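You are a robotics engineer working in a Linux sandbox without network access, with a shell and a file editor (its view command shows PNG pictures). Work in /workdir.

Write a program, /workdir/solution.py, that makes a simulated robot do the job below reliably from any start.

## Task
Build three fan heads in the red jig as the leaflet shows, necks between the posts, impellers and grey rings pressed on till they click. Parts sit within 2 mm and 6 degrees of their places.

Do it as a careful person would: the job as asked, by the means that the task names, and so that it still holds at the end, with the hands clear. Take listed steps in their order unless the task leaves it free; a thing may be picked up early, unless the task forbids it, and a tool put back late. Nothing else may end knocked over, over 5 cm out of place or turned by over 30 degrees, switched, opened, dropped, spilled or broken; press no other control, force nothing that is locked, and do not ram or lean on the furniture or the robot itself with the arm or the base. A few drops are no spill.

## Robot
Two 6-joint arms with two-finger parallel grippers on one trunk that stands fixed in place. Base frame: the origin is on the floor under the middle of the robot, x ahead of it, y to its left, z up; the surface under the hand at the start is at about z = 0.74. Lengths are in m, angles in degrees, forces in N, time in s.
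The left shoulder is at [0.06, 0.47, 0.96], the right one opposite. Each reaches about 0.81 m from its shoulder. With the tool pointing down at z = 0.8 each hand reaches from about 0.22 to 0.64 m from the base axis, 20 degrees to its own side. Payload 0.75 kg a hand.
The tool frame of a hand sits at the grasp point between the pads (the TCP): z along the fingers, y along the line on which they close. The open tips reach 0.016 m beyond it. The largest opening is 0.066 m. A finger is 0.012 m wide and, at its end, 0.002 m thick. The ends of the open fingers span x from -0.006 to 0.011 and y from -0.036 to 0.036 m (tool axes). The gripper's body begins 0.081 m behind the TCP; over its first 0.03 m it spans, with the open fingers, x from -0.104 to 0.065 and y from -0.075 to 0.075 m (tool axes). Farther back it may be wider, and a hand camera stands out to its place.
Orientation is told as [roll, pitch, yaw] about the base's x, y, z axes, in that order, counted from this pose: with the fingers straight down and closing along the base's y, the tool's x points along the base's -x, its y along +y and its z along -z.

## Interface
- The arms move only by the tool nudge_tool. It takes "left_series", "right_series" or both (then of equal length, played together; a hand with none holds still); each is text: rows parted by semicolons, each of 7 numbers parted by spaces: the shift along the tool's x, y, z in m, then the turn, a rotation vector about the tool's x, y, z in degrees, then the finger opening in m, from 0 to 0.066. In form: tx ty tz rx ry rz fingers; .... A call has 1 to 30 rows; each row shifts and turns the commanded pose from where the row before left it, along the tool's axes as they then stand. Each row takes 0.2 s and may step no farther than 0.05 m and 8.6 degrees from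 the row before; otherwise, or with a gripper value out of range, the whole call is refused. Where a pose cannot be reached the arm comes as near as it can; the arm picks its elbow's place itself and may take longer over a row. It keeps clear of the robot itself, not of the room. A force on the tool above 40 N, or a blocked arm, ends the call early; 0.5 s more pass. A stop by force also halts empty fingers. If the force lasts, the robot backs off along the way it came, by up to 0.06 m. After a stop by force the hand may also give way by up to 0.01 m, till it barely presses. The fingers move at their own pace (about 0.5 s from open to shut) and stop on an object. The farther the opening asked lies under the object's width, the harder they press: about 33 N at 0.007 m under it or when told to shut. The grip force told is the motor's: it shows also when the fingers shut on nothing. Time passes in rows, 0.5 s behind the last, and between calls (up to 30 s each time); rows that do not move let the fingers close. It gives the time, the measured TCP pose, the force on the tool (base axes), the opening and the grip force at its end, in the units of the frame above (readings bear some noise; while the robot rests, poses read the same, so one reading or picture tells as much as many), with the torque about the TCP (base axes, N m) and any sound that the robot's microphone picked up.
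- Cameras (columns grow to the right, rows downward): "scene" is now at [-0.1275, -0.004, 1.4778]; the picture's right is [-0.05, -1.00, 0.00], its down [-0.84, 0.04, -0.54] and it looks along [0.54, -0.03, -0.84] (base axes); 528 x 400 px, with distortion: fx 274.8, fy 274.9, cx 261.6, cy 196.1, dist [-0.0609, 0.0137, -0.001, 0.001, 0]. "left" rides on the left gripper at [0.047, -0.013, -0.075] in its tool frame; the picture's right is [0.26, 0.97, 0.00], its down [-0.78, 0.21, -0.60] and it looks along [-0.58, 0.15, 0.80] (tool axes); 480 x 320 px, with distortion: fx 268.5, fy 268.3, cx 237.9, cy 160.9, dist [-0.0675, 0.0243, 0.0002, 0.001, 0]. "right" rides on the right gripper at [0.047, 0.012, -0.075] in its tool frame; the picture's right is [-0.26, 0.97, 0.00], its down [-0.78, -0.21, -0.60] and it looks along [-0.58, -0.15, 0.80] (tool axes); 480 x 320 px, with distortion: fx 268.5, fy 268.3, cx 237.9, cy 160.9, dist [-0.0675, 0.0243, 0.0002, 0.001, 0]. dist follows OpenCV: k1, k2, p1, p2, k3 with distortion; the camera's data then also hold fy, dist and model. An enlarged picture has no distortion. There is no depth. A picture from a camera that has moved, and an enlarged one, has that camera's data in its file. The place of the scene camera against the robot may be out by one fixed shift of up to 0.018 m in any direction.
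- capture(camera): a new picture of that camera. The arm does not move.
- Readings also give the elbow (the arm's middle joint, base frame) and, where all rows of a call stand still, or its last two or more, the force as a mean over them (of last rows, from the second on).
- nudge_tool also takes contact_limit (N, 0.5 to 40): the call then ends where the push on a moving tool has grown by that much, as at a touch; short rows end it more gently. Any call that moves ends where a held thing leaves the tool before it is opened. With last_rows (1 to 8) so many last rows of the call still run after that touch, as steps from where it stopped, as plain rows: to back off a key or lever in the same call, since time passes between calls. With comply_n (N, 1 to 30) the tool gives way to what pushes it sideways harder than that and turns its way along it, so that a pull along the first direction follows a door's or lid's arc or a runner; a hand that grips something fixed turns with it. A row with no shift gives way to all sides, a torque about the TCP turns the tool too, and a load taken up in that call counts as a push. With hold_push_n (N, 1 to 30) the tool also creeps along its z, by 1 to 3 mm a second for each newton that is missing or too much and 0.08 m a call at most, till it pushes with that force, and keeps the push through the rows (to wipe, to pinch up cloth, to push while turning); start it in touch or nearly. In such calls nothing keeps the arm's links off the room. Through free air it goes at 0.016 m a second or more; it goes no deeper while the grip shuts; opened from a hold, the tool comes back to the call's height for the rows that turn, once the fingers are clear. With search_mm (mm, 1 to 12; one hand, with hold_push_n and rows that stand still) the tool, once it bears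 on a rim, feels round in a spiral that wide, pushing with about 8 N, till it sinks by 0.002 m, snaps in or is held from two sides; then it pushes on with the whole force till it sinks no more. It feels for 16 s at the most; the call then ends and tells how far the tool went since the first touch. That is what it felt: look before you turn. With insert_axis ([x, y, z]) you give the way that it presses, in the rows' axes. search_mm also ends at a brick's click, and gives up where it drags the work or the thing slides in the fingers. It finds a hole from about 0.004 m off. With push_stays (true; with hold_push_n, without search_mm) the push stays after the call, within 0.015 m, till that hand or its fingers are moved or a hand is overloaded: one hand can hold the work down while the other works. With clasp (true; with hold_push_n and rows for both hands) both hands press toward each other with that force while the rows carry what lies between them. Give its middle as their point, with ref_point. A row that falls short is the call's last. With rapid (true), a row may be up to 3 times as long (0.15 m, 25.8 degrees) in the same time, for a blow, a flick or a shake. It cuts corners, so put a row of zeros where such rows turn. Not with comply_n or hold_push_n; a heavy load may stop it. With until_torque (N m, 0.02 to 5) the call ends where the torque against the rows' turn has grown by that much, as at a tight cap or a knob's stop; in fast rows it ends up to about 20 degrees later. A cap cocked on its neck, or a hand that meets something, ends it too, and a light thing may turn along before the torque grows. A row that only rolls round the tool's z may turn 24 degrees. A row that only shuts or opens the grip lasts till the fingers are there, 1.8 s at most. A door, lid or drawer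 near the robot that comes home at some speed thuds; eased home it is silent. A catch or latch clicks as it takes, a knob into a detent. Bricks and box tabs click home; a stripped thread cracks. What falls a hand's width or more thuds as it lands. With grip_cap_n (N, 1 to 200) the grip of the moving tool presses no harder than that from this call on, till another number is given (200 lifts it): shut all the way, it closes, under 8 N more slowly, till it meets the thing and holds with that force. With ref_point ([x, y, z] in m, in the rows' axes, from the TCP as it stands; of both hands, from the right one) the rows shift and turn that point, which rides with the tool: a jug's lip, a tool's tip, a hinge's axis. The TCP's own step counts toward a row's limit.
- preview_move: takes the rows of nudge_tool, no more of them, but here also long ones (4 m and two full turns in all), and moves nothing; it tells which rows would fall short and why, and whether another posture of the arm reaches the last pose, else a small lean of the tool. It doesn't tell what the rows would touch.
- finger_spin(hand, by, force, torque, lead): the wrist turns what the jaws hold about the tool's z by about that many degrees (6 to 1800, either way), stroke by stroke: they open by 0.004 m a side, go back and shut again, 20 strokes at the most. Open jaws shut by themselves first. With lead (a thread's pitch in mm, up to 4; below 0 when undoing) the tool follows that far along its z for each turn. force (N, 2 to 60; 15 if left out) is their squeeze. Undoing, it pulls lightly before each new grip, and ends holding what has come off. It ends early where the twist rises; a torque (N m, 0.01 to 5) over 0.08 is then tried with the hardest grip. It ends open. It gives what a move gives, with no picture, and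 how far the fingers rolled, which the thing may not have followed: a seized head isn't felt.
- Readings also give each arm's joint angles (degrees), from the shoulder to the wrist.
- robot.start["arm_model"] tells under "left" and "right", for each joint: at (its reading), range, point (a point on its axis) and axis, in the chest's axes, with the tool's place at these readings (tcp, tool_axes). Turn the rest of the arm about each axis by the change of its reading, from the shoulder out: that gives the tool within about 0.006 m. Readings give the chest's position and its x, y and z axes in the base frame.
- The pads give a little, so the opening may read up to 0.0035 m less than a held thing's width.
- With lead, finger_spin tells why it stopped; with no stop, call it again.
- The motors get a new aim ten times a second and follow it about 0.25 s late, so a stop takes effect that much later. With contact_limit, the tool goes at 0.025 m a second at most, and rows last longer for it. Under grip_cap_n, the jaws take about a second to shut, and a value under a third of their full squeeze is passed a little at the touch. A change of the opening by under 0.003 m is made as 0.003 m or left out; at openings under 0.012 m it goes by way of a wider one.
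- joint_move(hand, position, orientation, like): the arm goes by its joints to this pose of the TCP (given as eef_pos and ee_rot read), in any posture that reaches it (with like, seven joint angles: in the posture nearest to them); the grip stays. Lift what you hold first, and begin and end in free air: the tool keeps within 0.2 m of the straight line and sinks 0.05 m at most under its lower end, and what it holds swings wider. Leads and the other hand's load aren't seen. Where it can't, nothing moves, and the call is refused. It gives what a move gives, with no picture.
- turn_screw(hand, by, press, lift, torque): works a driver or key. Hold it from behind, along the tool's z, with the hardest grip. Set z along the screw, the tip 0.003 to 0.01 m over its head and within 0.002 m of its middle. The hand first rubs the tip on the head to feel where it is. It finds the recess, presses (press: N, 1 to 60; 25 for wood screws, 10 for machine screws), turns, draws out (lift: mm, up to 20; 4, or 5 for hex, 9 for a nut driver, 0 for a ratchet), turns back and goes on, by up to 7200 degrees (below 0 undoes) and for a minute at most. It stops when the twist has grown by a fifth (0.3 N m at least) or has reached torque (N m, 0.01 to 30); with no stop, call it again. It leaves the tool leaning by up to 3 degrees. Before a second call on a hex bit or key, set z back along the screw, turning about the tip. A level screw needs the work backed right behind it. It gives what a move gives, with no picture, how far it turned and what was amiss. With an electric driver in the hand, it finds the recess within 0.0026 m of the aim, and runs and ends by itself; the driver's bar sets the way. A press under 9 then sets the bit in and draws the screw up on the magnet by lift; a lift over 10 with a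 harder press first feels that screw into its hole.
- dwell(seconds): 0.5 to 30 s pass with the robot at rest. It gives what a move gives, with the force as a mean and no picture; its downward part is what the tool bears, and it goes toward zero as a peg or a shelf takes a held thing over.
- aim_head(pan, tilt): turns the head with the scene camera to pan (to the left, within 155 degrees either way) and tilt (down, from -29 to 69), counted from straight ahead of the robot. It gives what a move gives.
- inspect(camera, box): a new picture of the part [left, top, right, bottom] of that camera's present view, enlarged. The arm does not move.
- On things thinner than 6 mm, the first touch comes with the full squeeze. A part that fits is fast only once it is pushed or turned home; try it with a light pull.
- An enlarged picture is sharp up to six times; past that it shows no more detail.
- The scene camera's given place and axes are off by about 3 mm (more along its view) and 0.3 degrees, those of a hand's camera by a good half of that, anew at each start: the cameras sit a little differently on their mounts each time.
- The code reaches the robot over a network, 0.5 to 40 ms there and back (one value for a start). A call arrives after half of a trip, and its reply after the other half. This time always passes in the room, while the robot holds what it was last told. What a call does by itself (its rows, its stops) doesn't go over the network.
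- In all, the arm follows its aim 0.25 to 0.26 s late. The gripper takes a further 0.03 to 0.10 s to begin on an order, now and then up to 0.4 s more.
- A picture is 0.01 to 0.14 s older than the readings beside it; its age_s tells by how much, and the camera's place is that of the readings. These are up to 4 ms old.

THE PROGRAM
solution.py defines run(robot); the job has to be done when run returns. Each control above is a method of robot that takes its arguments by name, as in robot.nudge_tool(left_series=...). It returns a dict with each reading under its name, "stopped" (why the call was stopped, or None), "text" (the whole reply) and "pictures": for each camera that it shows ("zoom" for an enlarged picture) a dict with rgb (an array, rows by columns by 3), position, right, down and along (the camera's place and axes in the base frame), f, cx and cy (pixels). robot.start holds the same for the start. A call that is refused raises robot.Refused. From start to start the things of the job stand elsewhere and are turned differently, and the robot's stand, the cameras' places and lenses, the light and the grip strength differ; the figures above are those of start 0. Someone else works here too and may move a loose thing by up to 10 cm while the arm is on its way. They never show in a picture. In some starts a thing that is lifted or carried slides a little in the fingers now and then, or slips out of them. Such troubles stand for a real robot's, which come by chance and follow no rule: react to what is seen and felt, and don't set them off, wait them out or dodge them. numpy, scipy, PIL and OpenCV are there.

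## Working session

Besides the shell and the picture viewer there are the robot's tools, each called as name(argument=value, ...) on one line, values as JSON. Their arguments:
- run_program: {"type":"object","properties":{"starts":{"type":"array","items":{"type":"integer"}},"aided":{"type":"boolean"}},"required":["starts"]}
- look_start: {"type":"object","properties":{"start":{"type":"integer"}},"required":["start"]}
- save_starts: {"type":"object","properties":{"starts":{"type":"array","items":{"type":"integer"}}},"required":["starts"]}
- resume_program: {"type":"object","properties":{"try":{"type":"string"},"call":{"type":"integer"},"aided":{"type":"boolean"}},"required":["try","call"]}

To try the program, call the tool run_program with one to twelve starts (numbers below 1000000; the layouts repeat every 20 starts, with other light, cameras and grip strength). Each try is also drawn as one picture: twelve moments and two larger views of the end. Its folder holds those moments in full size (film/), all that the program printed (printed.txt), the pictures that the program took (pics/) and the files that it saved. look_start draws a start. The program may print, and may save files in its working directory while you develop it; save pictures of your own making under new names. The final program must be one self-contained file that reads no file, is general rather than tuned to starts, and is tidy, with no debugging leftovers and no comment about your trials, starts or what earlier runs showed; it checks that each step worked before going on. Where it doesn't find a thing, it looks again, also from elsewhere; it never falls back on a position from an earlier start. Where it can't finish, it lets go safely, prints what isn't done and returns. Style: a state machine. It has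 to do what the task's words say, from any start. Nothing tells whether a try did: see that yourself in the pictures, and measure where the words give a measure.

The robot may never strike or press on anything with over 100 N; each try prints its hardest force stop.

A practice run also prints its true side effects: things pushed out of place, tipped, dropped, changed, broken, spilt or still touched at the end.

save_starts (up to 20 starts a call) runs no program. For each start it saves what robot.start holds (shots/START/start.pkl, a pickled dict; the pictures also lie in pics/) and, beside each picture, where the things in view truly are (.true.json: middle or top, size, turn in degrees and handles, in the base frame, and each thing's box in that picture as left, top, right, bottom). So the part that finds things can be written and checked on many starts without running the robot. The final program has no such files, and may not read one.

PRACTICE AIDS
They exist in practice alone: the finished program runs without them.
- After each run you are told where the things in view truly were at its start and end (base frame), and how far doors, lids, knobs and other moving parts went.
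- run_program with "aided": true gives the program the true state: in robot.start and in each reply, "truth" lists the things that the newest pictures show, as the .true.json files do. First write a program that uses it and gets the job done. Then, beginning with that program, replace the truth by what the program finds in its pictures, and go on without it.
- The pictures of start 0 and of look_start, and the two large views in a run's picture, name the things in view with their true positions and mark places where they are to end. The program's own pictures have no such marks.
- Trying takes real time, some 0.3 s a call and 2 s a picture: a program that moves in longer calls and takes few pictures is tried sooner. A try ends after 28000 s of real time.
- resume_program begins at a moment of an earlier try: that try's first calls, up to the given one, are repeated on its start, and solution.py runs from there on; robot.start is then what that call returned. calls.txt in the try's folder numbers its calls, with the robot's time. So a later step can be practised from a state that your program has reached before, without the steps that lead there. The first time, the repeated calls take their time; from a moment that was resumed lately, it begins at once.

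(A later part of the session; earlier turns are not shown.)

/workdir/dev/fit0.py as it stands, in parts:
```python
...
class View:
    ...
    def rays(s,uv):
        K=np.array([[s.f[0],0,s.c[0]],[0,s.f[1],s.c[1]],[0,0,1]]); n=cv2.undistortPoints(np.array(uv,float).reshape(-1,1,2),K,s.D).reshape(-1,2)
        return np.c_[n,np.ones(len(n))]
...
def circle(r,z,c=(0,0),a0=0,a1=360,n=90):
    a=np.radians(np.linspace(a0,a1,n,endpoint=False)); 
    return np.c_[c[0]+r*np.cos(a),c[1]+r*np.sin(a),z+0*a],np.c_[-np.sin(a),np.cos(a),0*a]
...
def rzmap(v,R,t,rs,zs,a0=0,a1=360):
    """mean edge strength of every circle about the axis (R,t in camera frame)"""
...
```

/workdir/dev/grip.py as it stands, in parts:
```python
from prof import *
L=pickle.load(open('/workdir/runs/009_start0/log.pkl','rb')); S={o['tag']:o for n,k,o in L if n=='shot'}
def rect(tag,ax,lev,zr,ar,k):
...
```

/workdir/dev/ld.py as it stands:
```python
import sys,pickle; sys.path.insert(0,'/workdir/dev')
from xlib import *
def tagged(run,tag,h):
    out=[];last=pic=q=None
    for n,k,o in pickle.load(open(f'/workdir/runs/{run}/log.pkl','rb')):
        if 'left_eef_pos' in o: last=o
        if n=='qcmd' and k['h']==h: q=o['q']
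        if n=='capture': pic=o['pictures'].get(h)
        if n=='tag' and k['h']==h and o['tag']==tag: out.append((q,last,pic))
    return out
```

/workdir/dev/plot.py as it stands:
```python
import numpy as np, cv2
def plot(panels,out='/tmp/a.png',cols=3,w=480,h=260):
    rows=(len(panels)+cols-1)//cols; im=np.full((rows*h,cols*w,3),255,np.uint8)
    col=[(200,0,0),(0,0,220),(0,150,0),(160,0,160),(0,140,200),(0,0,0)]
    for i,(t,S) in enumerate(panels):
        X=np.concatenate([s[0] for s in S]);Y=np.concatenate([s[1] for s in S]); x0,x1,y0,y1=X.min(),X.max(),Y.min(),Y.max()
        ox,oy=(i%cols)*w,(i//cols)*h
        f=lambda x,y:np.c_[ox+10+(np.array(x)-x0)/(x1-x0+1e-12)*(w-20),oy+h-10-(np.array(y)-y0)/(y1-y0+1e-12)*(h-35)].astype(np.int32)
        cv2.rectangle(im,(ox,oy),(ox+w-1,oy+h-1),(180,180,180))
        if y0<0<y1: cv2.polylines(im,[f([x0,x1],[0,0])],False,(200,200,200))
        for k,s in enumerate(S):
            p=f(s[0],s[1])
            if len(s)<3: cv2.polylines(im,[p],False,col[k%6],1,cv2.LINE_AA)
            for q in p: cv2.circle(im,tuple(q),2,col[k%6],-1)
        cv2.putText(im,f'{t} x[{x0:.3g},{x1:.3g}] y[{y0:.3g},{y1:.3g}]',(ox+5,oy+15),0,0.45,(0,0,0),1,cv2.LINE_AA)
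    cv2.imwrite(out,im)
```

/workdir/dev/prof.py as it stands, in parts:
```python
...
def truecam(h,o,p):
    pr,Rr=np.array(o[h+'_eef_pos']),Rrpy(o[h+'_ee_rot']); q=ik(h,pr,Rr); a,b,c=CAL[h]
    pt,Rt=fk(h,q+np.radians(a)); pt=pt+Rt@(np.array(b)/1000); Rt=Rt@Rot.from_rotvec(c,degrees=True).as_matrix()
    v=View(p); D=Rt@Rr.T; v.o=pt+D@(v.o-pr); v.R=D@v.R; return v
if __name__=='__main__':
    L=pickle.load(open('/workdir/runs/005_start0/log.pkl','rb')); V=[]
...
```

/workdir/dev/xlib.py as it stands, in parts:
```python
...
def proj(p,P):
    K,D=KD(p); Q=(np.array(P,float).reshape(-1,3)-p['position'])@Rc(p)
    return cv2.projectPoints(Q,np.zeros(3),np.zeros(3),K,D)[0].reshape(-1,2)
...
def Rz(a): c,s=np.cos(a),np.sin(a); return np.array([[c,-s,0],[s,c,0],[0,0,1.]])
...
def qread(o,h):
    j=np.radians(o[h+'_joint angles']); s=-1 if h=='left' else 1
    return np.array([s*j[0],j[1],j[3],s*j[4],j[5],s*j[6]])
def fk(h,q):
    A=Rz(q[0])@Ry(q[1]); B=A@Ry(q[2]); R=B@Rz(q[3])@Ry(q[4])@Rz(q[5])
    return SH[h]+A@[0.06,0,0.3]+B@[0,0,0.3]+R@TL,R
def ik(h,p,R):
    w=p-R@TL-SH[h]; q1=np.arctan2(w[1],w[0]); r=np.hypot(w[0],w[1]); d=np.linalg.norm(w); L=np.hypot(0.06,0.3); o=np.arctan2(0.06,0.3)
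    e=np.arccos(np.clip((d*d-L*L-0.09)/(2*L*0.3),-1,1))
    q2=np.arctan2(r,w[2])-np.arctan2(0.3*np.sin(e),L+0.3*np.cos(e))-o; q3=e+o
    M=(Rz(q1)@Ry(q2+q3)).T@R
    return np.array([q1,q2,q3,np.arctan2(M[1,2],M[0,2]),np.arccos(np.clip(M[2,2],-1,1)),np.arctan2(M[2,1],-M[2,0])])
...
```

View /tmp/a.png

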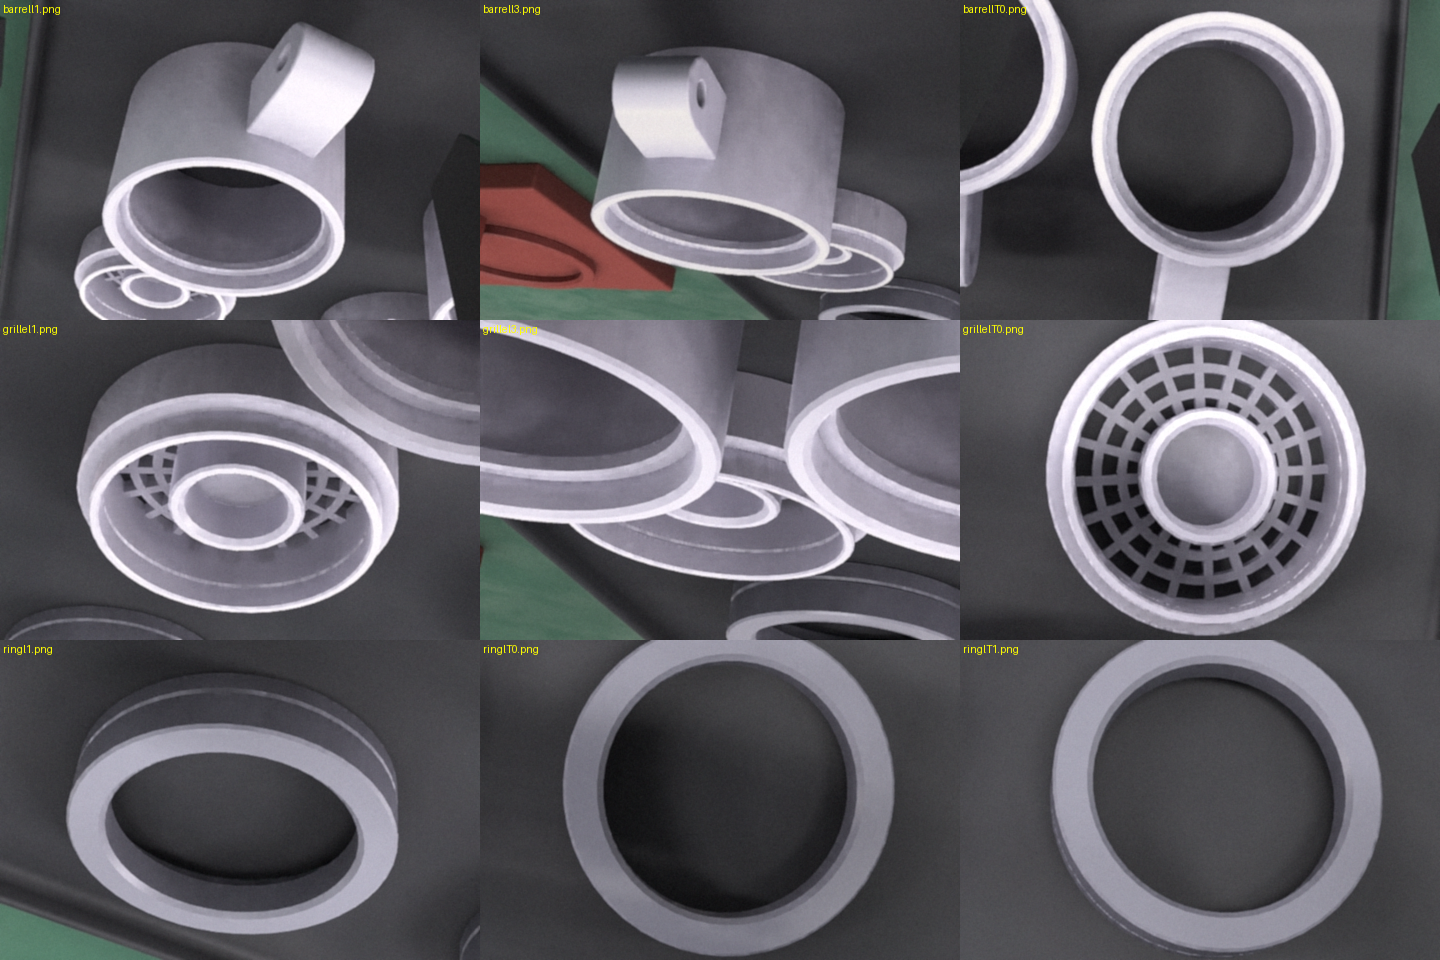

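View /tmp/b.png

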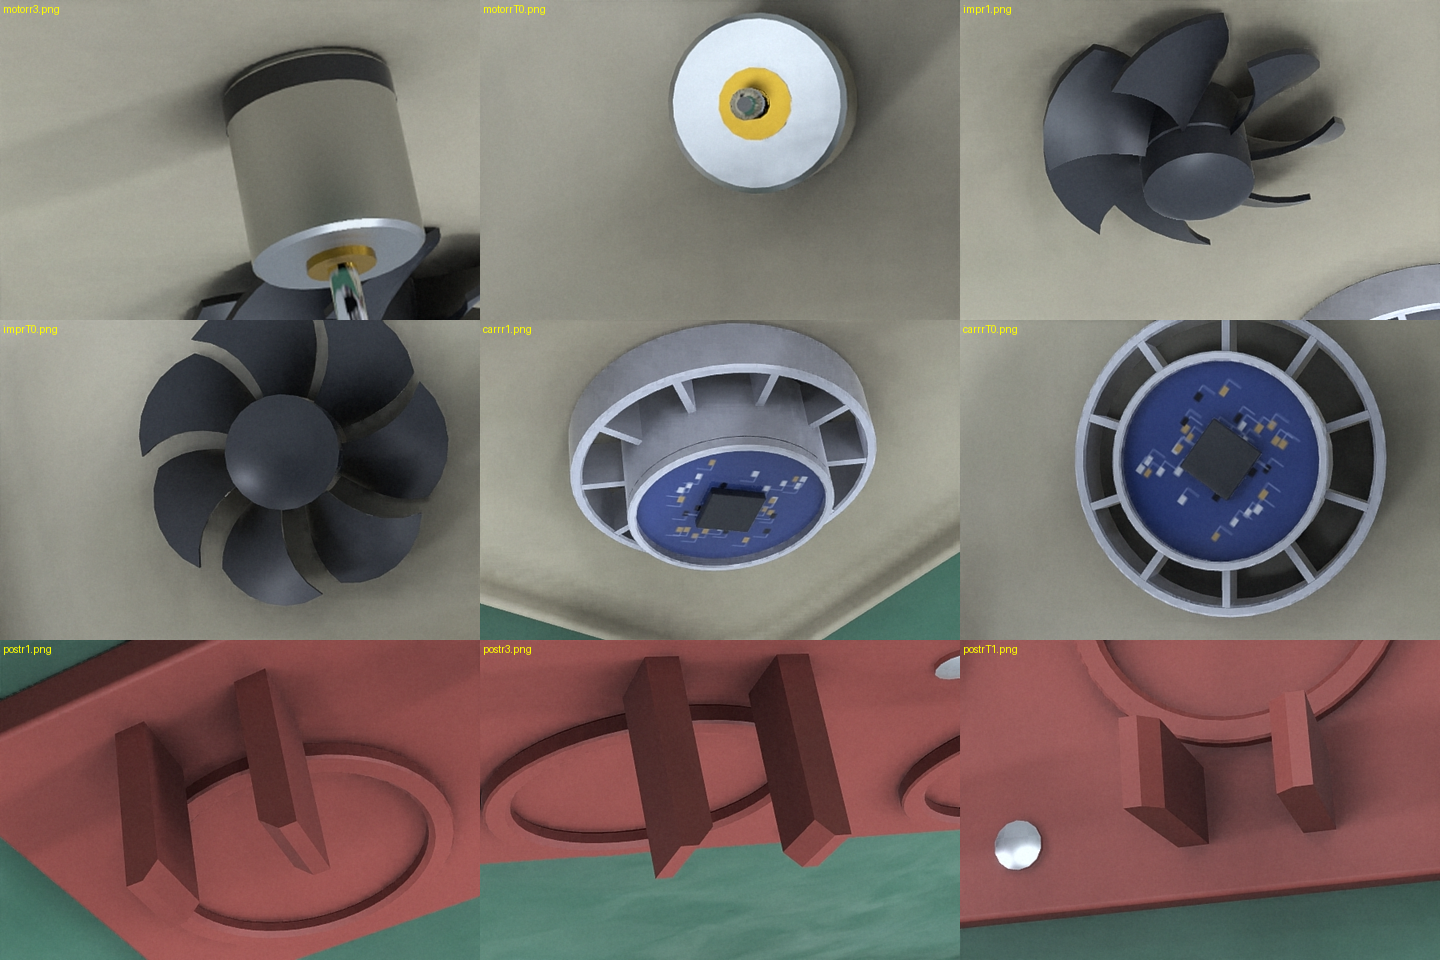

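```bash
cd /workdir/dev; cat > prof2.py <<'E'
from prof import *
from scipy.ndimage import maximum_filter
L=pickle.load(open('/workdir/runs/009_start0/log.pkl','rb'))
def views(n): return [truecam(k['h'],o['o'],o['p']) for t,k,o in L if t=='shot' and o['tag'].startswith(n)]
parts=[('barrel',[0.483,0.169],[(28.5,36),(25.5,36)]),('grille',[0.570,0.167],[(25,17),(23.3,17),(12,12)]),('ring',[0.656,0.172],[(28.3,12),(22,12)]),('motor',[0.489,-0.479],[(8.5,20),(3.7,21.2)]),('imp',[0.594,-0.317],[(7.9,15)]),('carr',[0.64,-0.506],[(25,8),(16.6,16),(15.3,16)])]
def score(v,C,cs):
    if not hasattr(v,'gx'):
        g=cv2.GaussianBlur(v.img,(0,0),1.2); v.gx=cv2.Sobel(g,-1,1,0)/8; v.gy=cv2.Sobel(g,-1,0,1)/8
    P,T=[np.vstack(a) for a in zip(*[circle(r/1000,z/1000,n=50) for r,z in cs])]
    u=v.proj(C[:,None]+P); d=v.proj(C[:,None]+P+1e-5*T)-u; d/=np.linalg.norm(d,axis=2,keepdims=True); u=u.astype(np.float32)
    X=cv2.remap(v.gx,u[...,0],u[...,1],1); Y=cv2.remap(v.gy,u[...,0],u[...,1],1)
    return np.sqrt(np.linalg.norm(-X*d[...,1:]+Y*d[...,:1],axis=2)).mean(1)
if __name__=='__main__':
  ims=[]; OUT={}
  for n,c,cs in parts:
    V=views(n)
    if n=='grille': del V[3]
    G=np.mgrid[-14:14:.5,-4:4:.5,-1.5:1.6:.5].reshape(3,-1).T/1000+np.r_[c,0.744]
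    C=G[sum(score(v,G,cs) for v in V).argmax()]
    sh=[]
    for v in V:
        g=np.mgrid[-1.5:1.6:.1,-1.5:1.6:.1].reshape(2,-1).T/1000@v.R[:,:2].T; d=g[score(v,C+g,cs).argmax()]; v.o=v.o-d; sh.append(np.round(1000*np.linalg.norm(d),1))
    print(n,C,np.array(sh)); OUT[n]=(V,C)
    rs=np.arange(0.0005,0.031,0.0001); zs=np.arange(-0.002,0.039,0.0001)
    m=sum(rzmap(v,v.R.T,v.R.T@(C-v.o),rs,zs) for v in V)
    pk=np.argwhere((m==maximum_filter(m,7))&(m>0.5*m.max())); pk=sorted(pk,key=lambda a:-m[a[0],a[1]])[:12]
    print('  ',[(round(float(rs[j])*1000,1),round(float(zs[i])*1000,1),round(float(m[i,j]),1)) for i,j in pk])
    im=cv2.applyColorMap((255*((m-m.min())/(m.max()-m.min()))).astype(np.uint8)[::-1],cv2.COLORMAP_INFERNO); im=cv2.resize(im,None,fx=1.5,fy=1.5)
    for k in range(0,31,5): cv2.putText(im,str(k),(int((k-0.5)*15),610),0,0.4,(255,255,255))
    for k in range(0,39,5): cv2.putText(im,'-'+str(k),(0,int((38.9-k)*15)+4),0,0.4,(255,255,255))
    cv2.putText(im,n,(60,20),0,0.6,(255,255,255)); ims.append(im)
  cv2.imwrite('/tmp/a.png',np.vstack([np.hstack(ims[:3]),np.hstack(ims[3:])])); pickle.dump(OUT,open('prof2.pkl','wb'))
E
time python3 prof2.py
```

```text
barrel [0.4955 0.167  0.7425] [0.3 0.1 0.5 0.8 0.3 0.9]
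   [(28.6, 36.2, 46.8), (23.3, 31.1, 37.9), (25.5, 35.8, 35.2), (26.4, 36.7, 27.6), (23.0, 33.4, 25.9), (23.3, 29.2, 23.6)]
grille [0.573  0.1665 0.7425] [0.4 0.2 0.4 0.3 0.9]
   [(12.0, 11.9, 34.7), (23.4, 17.1, 34.0), (28.1, 11.9, 33.3), (25.2, 17.1, 30.5), (9.2, 11.4, 28.3), (23.3, 18.6, 24.1), (27.7, 13.9, 23.9), (20.3, 3.6, 22.9), (10.2, 12.4, 20.9), (15.9, 3.2, 20.6), (18.5, 3.7, 20.2), (10.3, 13.3, 19.4)]
ring [0.659  0.1715 0.7425] [0.1 1.4 0.5 0.6]
   [(21.8, 11.7, 25.3), (28.4, 12.3, 24.2), (22.8, 12.8, 16.6), (21.8, 5.5, 14.6)]
motor [ 0.4935 -0.478   0.744 ] [0.9 1.  0.8 0.6 0.3 0.6]
   [(3.6, 21.1, 28.1), (8.4, 20.1, 23.5), (3.6, 20.1, 22.3), (1.6, 26.5, 22.0), (0.5, 21.3, 21.9), (1.5, 23.4, 21.6), (1.5, 22.1, 21.5), (1.0, 21.5, 21.5), (3.6, 22.0, 21.4), (0.7, 29.0, 21.0), (0.5, 17.0, 20.3), (1.6, 25.5, 20.1)]
imp [ 0.5975 -0.317   0.7445] [1.6 0.3 0.1 0.9]
   [(7.9, 15.0, 18.2), (0.5, 8.8, 9.2)]
carr [ 0.6445 -0.505   0.7445] [0.3 1.  0.2 0.6]
   [(15.1, 16.0, 30.8), (16.5, 16.0, 26.6), (23.1, 7.9, 21.1), (23.5, 8.3, 21.0), (25.0, 7.9, 20.8), (16.7, 14.8, 20.5), (15.1, 14.7, 20.2)]
real	0m54.953s
user	0m54.446s
sys	0m0.710s
```

View /tmp/a.png

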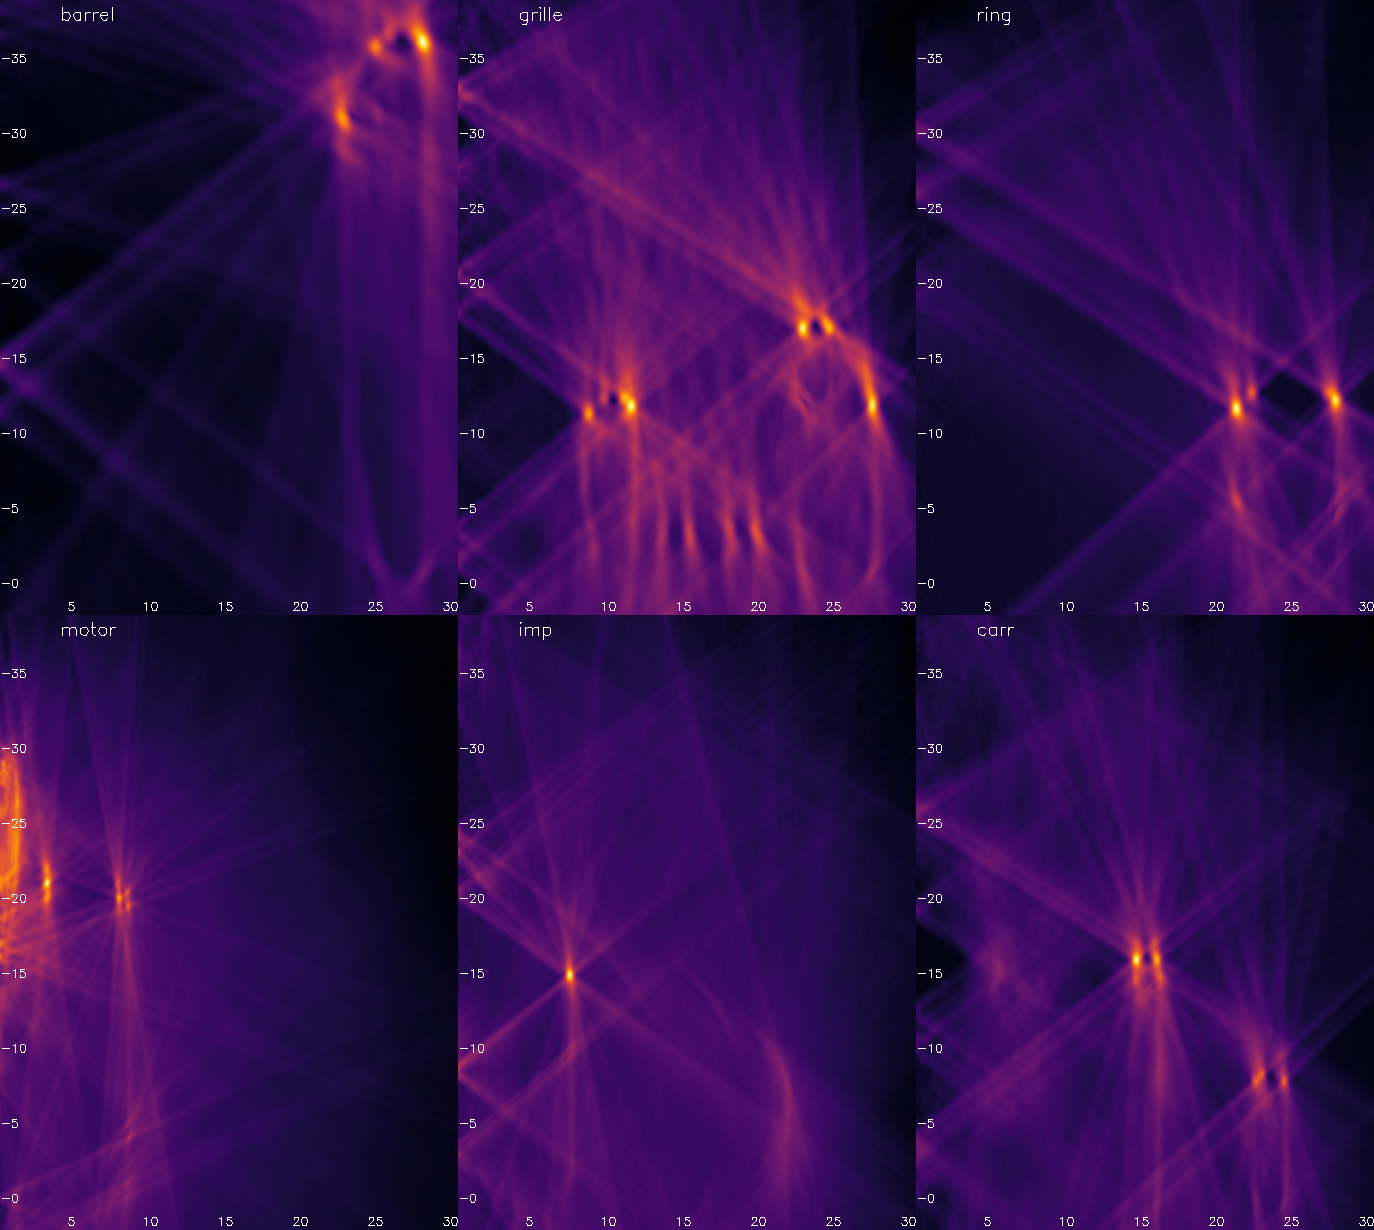

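```bash
cd /workdir/dev
cat > an7.py <<'E'
from ld import *
from plot import plot
np.set_printoptions(linewidth=200,suppress=True,precision=2)
h='left'; S={}
for run in('007_start0','008_start0'):
  for n,k,o in pickle.load(open(f'/workdir/runs/{run}/log.pkl','rb')):
    if 'left_eef_pos' in o: last=o
    if n=='tag': S.setdefault(o['tag'],[]).append((o['cmd'],last))
pan=[]
for t in ('tiny','q5','q4','q2','x','ax0','ax1','ax2'):
    qc=np.degrees([ik(h,*c) for c,o in S[t]]); qr=np.degrees([qread(o,h) for c,o in S[t]]); i=np.arange(len(qc))
    pc=1000*np.array([c[0] for c,o in S[t]]); pr=1000*np.array([o[h+'_eef_pos'] for c,o in S[t]])
    pan+=[(t+' qc-q0',[(i,qc[:,j]-qc[0,j]) for j in range(5)]),(t+' qr-q0',[(i,qr[:,j]-qr[0,j]) for j in range(5)]),(t+' pr-p0',[(i,pr[:,j]-pr[0,j]) for j in range(3)])]
plot(pan,h=170)
E
python3 an7.py
```

```text
(no output)
```

View /tmp/a.png

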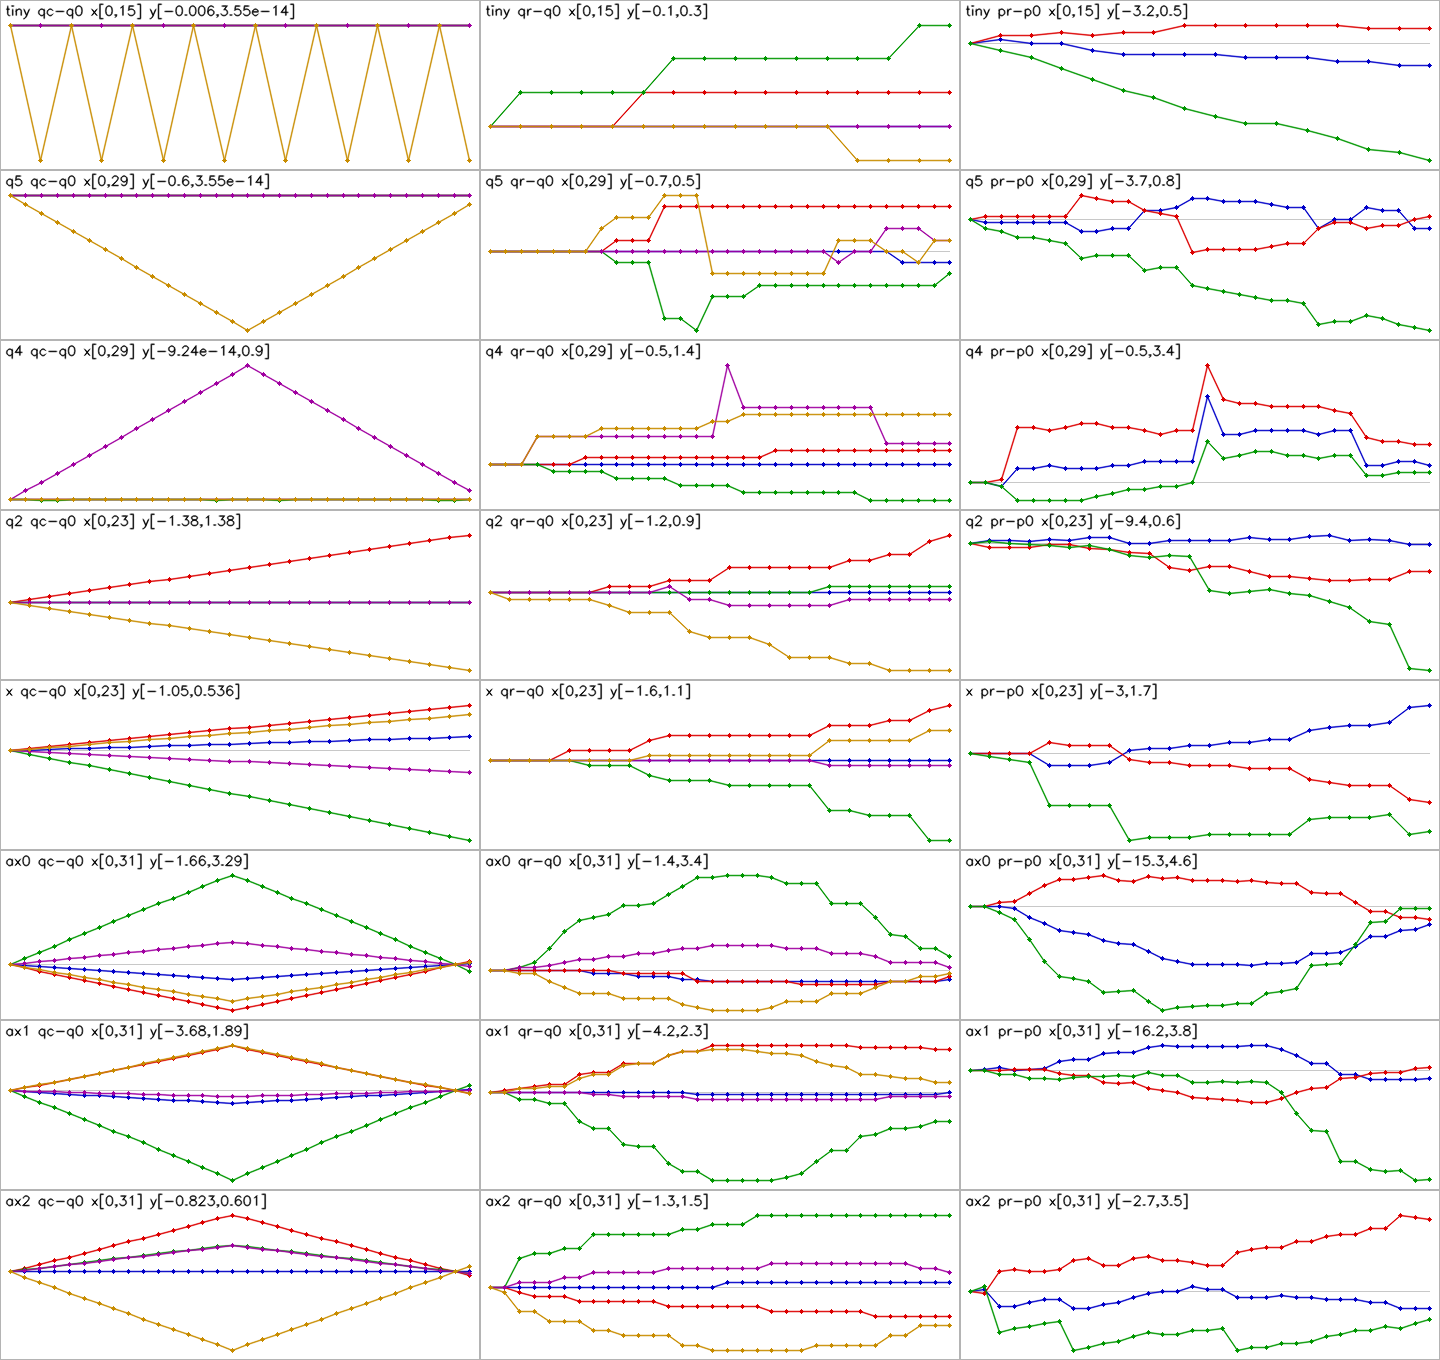

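```bash
cd /workdir/dev; cat > tri.py <<'E'
from prof2 import *
np.set_printoptions(linewidth=200,suppress=True,precision=1)
def tri(obs):
    A=np.zeros((3,3)); b=np.zeros(3)
    for v,uv in obs:
        d=(v.rays([uv])@v.R.T)[0]; d/=np.linalg.norm(d); M=np.eye(3)-np.outer(d,d); A+=M; b+=M@v.o
    return np.linalg.solve(A,b)
if __name__=='__main__':
    V=views('postr'); S=np.array([0.5963,-0.060-0.095,0.748])
    def wire(v,E,S,k=2):
        im=cv2.resize(v.p['rgb'][...,::-1],None,fx=k,fy=k,interpolation=cv2.INTER_CUBIC)
        for e in E: cv2.polylines(im,[np.round(((v.proj(np.array(e)/1000+S)+.5)*k-.5)*16).astype(np.int32)],False,(0,255,255),1,cv2.LINE_AA,4)
        return im
    v1,v3,vT=V[1],V[3],V[5]
    for n,o in dict(a=[(v1,(128,245)),(v3,(176,237)),(vT,(348,146))],b=[(v1,(158,219)),(v3,(204,207)),(vT,(332,146))],c=[(v1,(116,94)),(v3,(166,17)),(vT,(375,190))],d=[(v1,(144,82)),(v3,(198,17)),(vT,(346,192))],
                    e=[(v1,(259,182)),(v3,(304,210)),(vT,(181,168))],f=[(v1,(296,180)),(v3,(336,224)),(vT,(164,168))]).items():
        print(n,1000*(tri(o)-S),1000*(tri(o[:2])-S))
    x0,x1,y0,y1,h,c=-52,-36,9.8,15.8,33,3.5
    E=[]
    for s in(-1,1):
        pr=[(y0,0),(y0,h-c),(y0+c,h),(y1,h),(y1,0),(y0,0)]
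        E+=[[(x,s*y,z) for y,z in pr] for x in(x0,x1)]+[[(x0,s*y,z),(x1,s*y,z)] for y,z in pr]
    E+=[circle(33.5,4)[0],circle(29.15,3)[0]]
    cv2.imwrite('/tmp/a.png',np.vstack([np.hstack([wire(v,E,S,1.6) for v in (V[1],V[3])]),np.hstack([wire(v,E,S,1.6) for v in (V[4],V[5])])]))
E
python3 tri.py
```

```text
a [-51.  -15.7  36.9] [-47.3 -16.5  35.4]
b [-49.5 -11.1  32.2] [-46.4 -10.9  31. ]
c [-51.5 -14.5   1.2] [-50.6 -14.2   0.7]
d [-51.2  -8.9   1.1] [-50.5  -8.5   0.7]
e [-50.6   8.7  34.6] [-46.1   7.2  32.1]
f [-50.4  13.1  36.6] [-45.6  13.   34.4]
```

View /tmp/a.png

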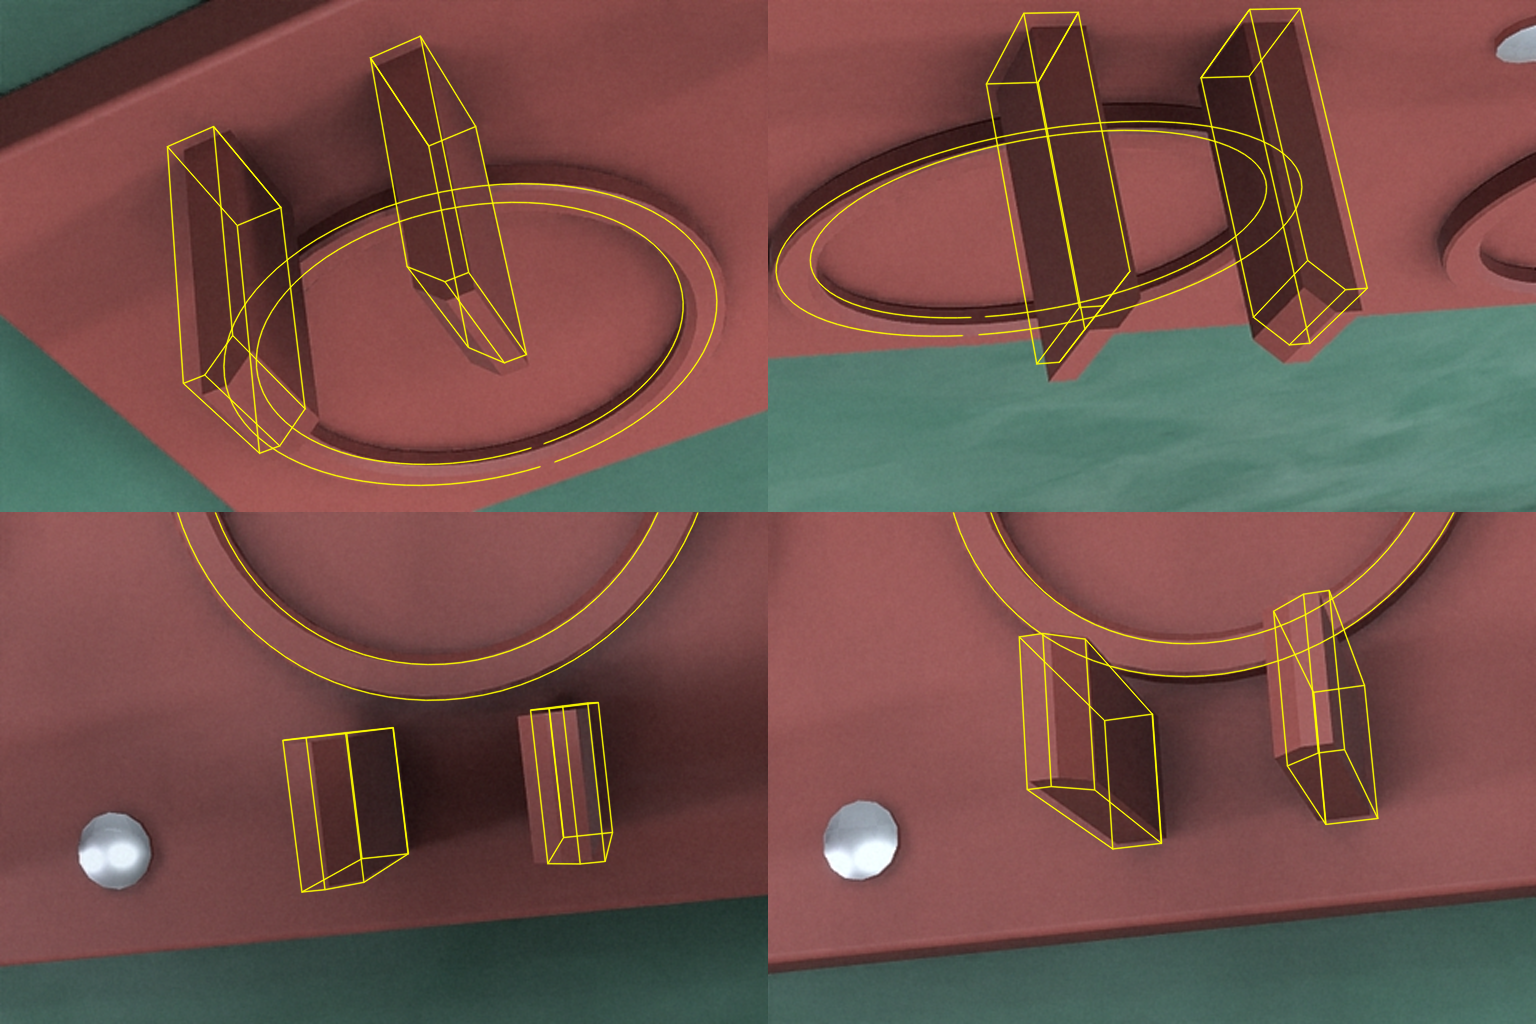

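```bash
cd /workdir/dev; cat > tri2.py <<'E'
from tri import *
O=pickle.load(open('prof2.pkl','rb'))
def wire(v,E,S,k=2,gain=1):
    im=cv2.convertScaleAbs(cv2.resize(v.p['rgb'][...,::-1],None,fx=k,fy=k,interpolation=cv2.INTER_CUBIC),alpha=gain)
    for e in E: cv2.polylines(im,[np.round(((v.proj(np.array(e)/1000+S)+.5)*k-.5)*16).astype(np.int32)],False,(0,255,255),1,cv2.LINE_AA,4)
    return im
if __name__=='__main__':
    V,C=O['barrel']; Z=Rz(np.radians(-7))
    xc,zc,r,w=-42.5,18,8,9
    a=np.radians(np.linspace(90,270,12)); pr=[(-27,zc+r)]+list(zip(xc+r*np.cos(a),zc+r*np.sin(a)))+[(-27,zc-r)]
    E=[np.array([(x,s*w,z) for x,z in pr])@Z.T for s in(-1,1)]+[circle(28.5,36)[0],circle(28.5,0)[0],circle(23.3,5.5)[0]]
    top=np.hstack([wire(V[i],E,C,1.1) for i in(1,3,5)])
    V,C=O['imp']
    # polar unwrapping of the top views
    P=np.stack(np.meshgrid(np.arange(-24,24,.06),np.arange(24,-24,-.06)),-1); ims=[]
    for v in (V[2],V[3]):
        u=v.proj(np.dstack([P,7+0*P[...,0]])/1000+C).astype(np.float32); ims.append(cv2.convertScaleAbs(cv2.remap(v.p['rgb'],u[...,0],u[...,1],2)[...,::-1],alpha=1.5)[:,:792]); print(1000*(v.o-C))
    cv2.imwrite('/tmp/a.png',np.vstack([top,np.hstack(ims)]))
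E
python3 tri2.py
```

```text
[ -6.3 -21.4 169.7]
[-56.6 -12.7 169.2]
```

View /tmp/a.png

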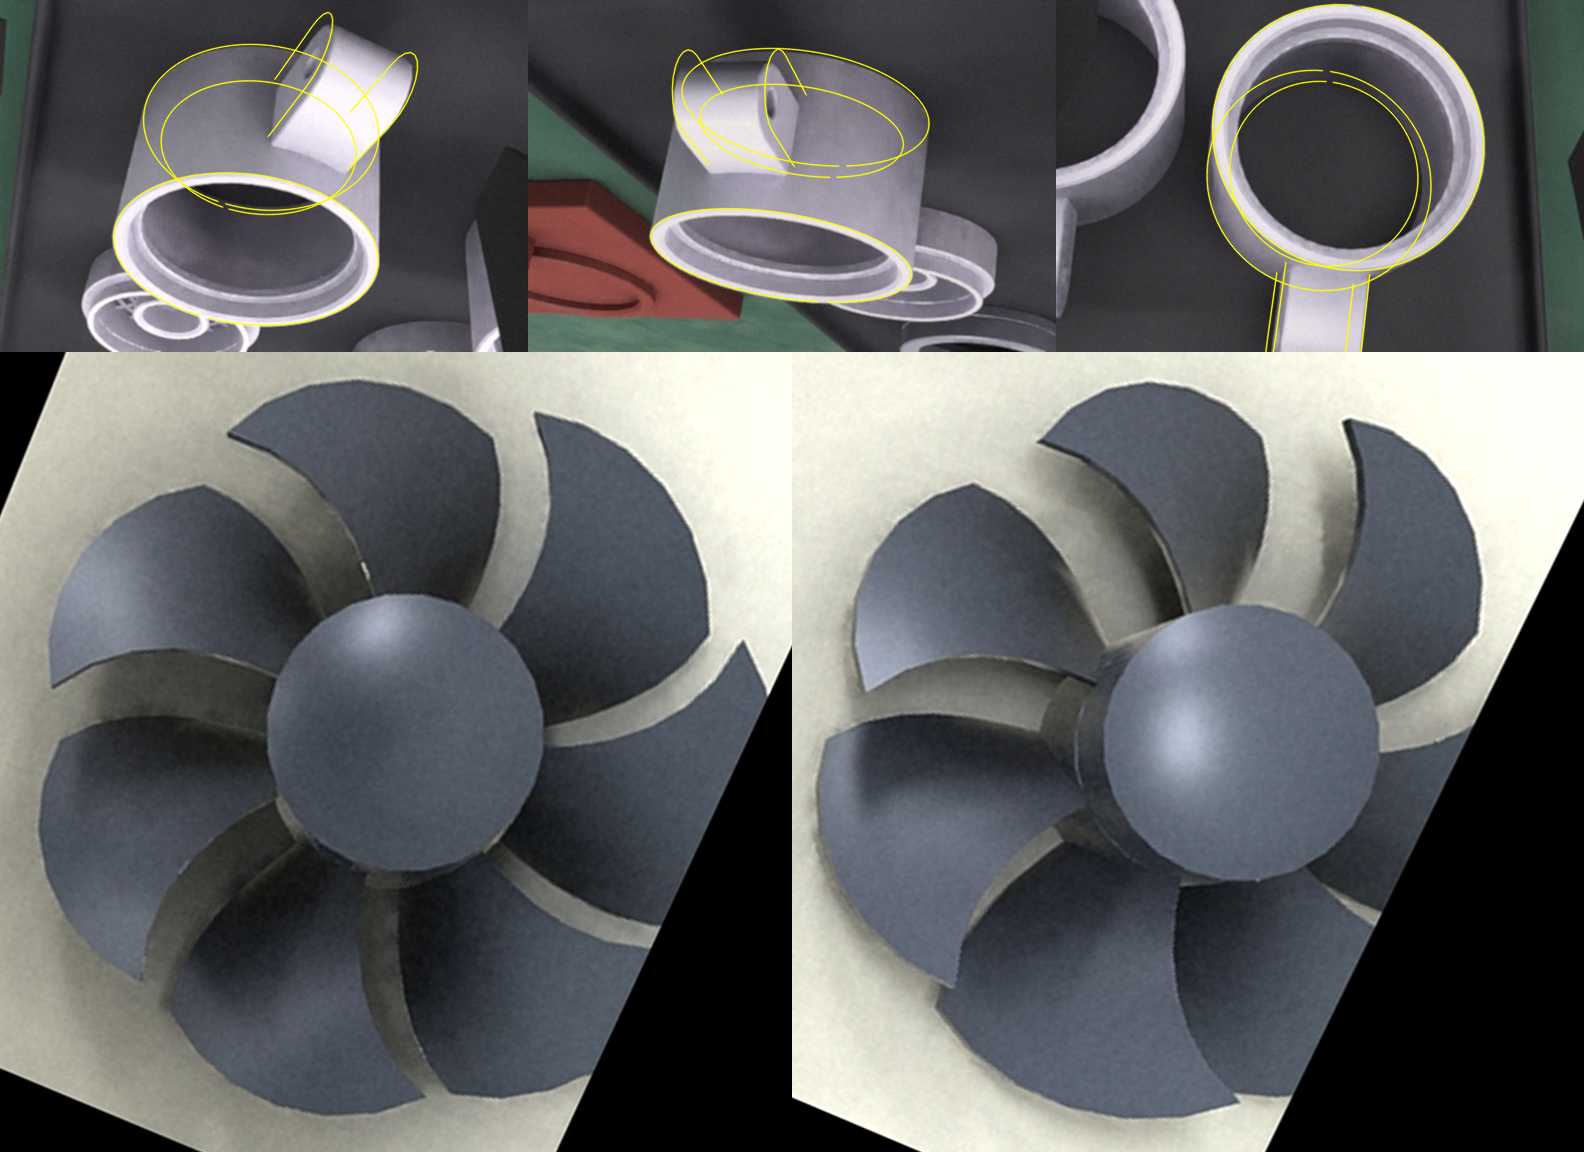

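```bash
cd /workdir/dev; cat > an8.py <<'E'
from ld import *
from plot import plot
np.set_printoptions(linewidth=200,suppress=True,precision=2)
def jac(h,q):
    p,R=fk(h,q); return np.array([np.r_[(fk(h,q+1e-6*e)[0]-p),Rot.from_matrix(fk(h,q+1e-6*e)[1]@R.T).as_rotvec()]/1e-6 for e in np.eye(6)]).T
D={'left':[],'right':[]}
for run in('006_start0','009_start0'):
  for n,k,o in pickle.load(open(f'/workdir/runs/{run}/log.pkl','rb')):
    if 'left_eef_pos' in o: last=o
    if n=='qcmd':
        h=k['h']; q=qread(last,h); F=np.r_[last[h+'_wrist_force'],last[h+'_torque']]
        if abs(o['q']-q).max()<0.1: D[h].append((np.degrees(o['q']-q),jac(h,q).T@F,fk(h,q)[0],run))
pan=[]
for j in range(6):
    pan.append((f'tau{j+1} vs cmd-read',[(np.array([d[0][j] for d in D[h] if d[3]==r]),np.array([d[1][j] for d in D[h] if d[3]==r]),0) for h in D for r in('006_start0','009_start0')]))
plot(pan,h=300)
E
python3 an8.py
```

```text
(no output)
```

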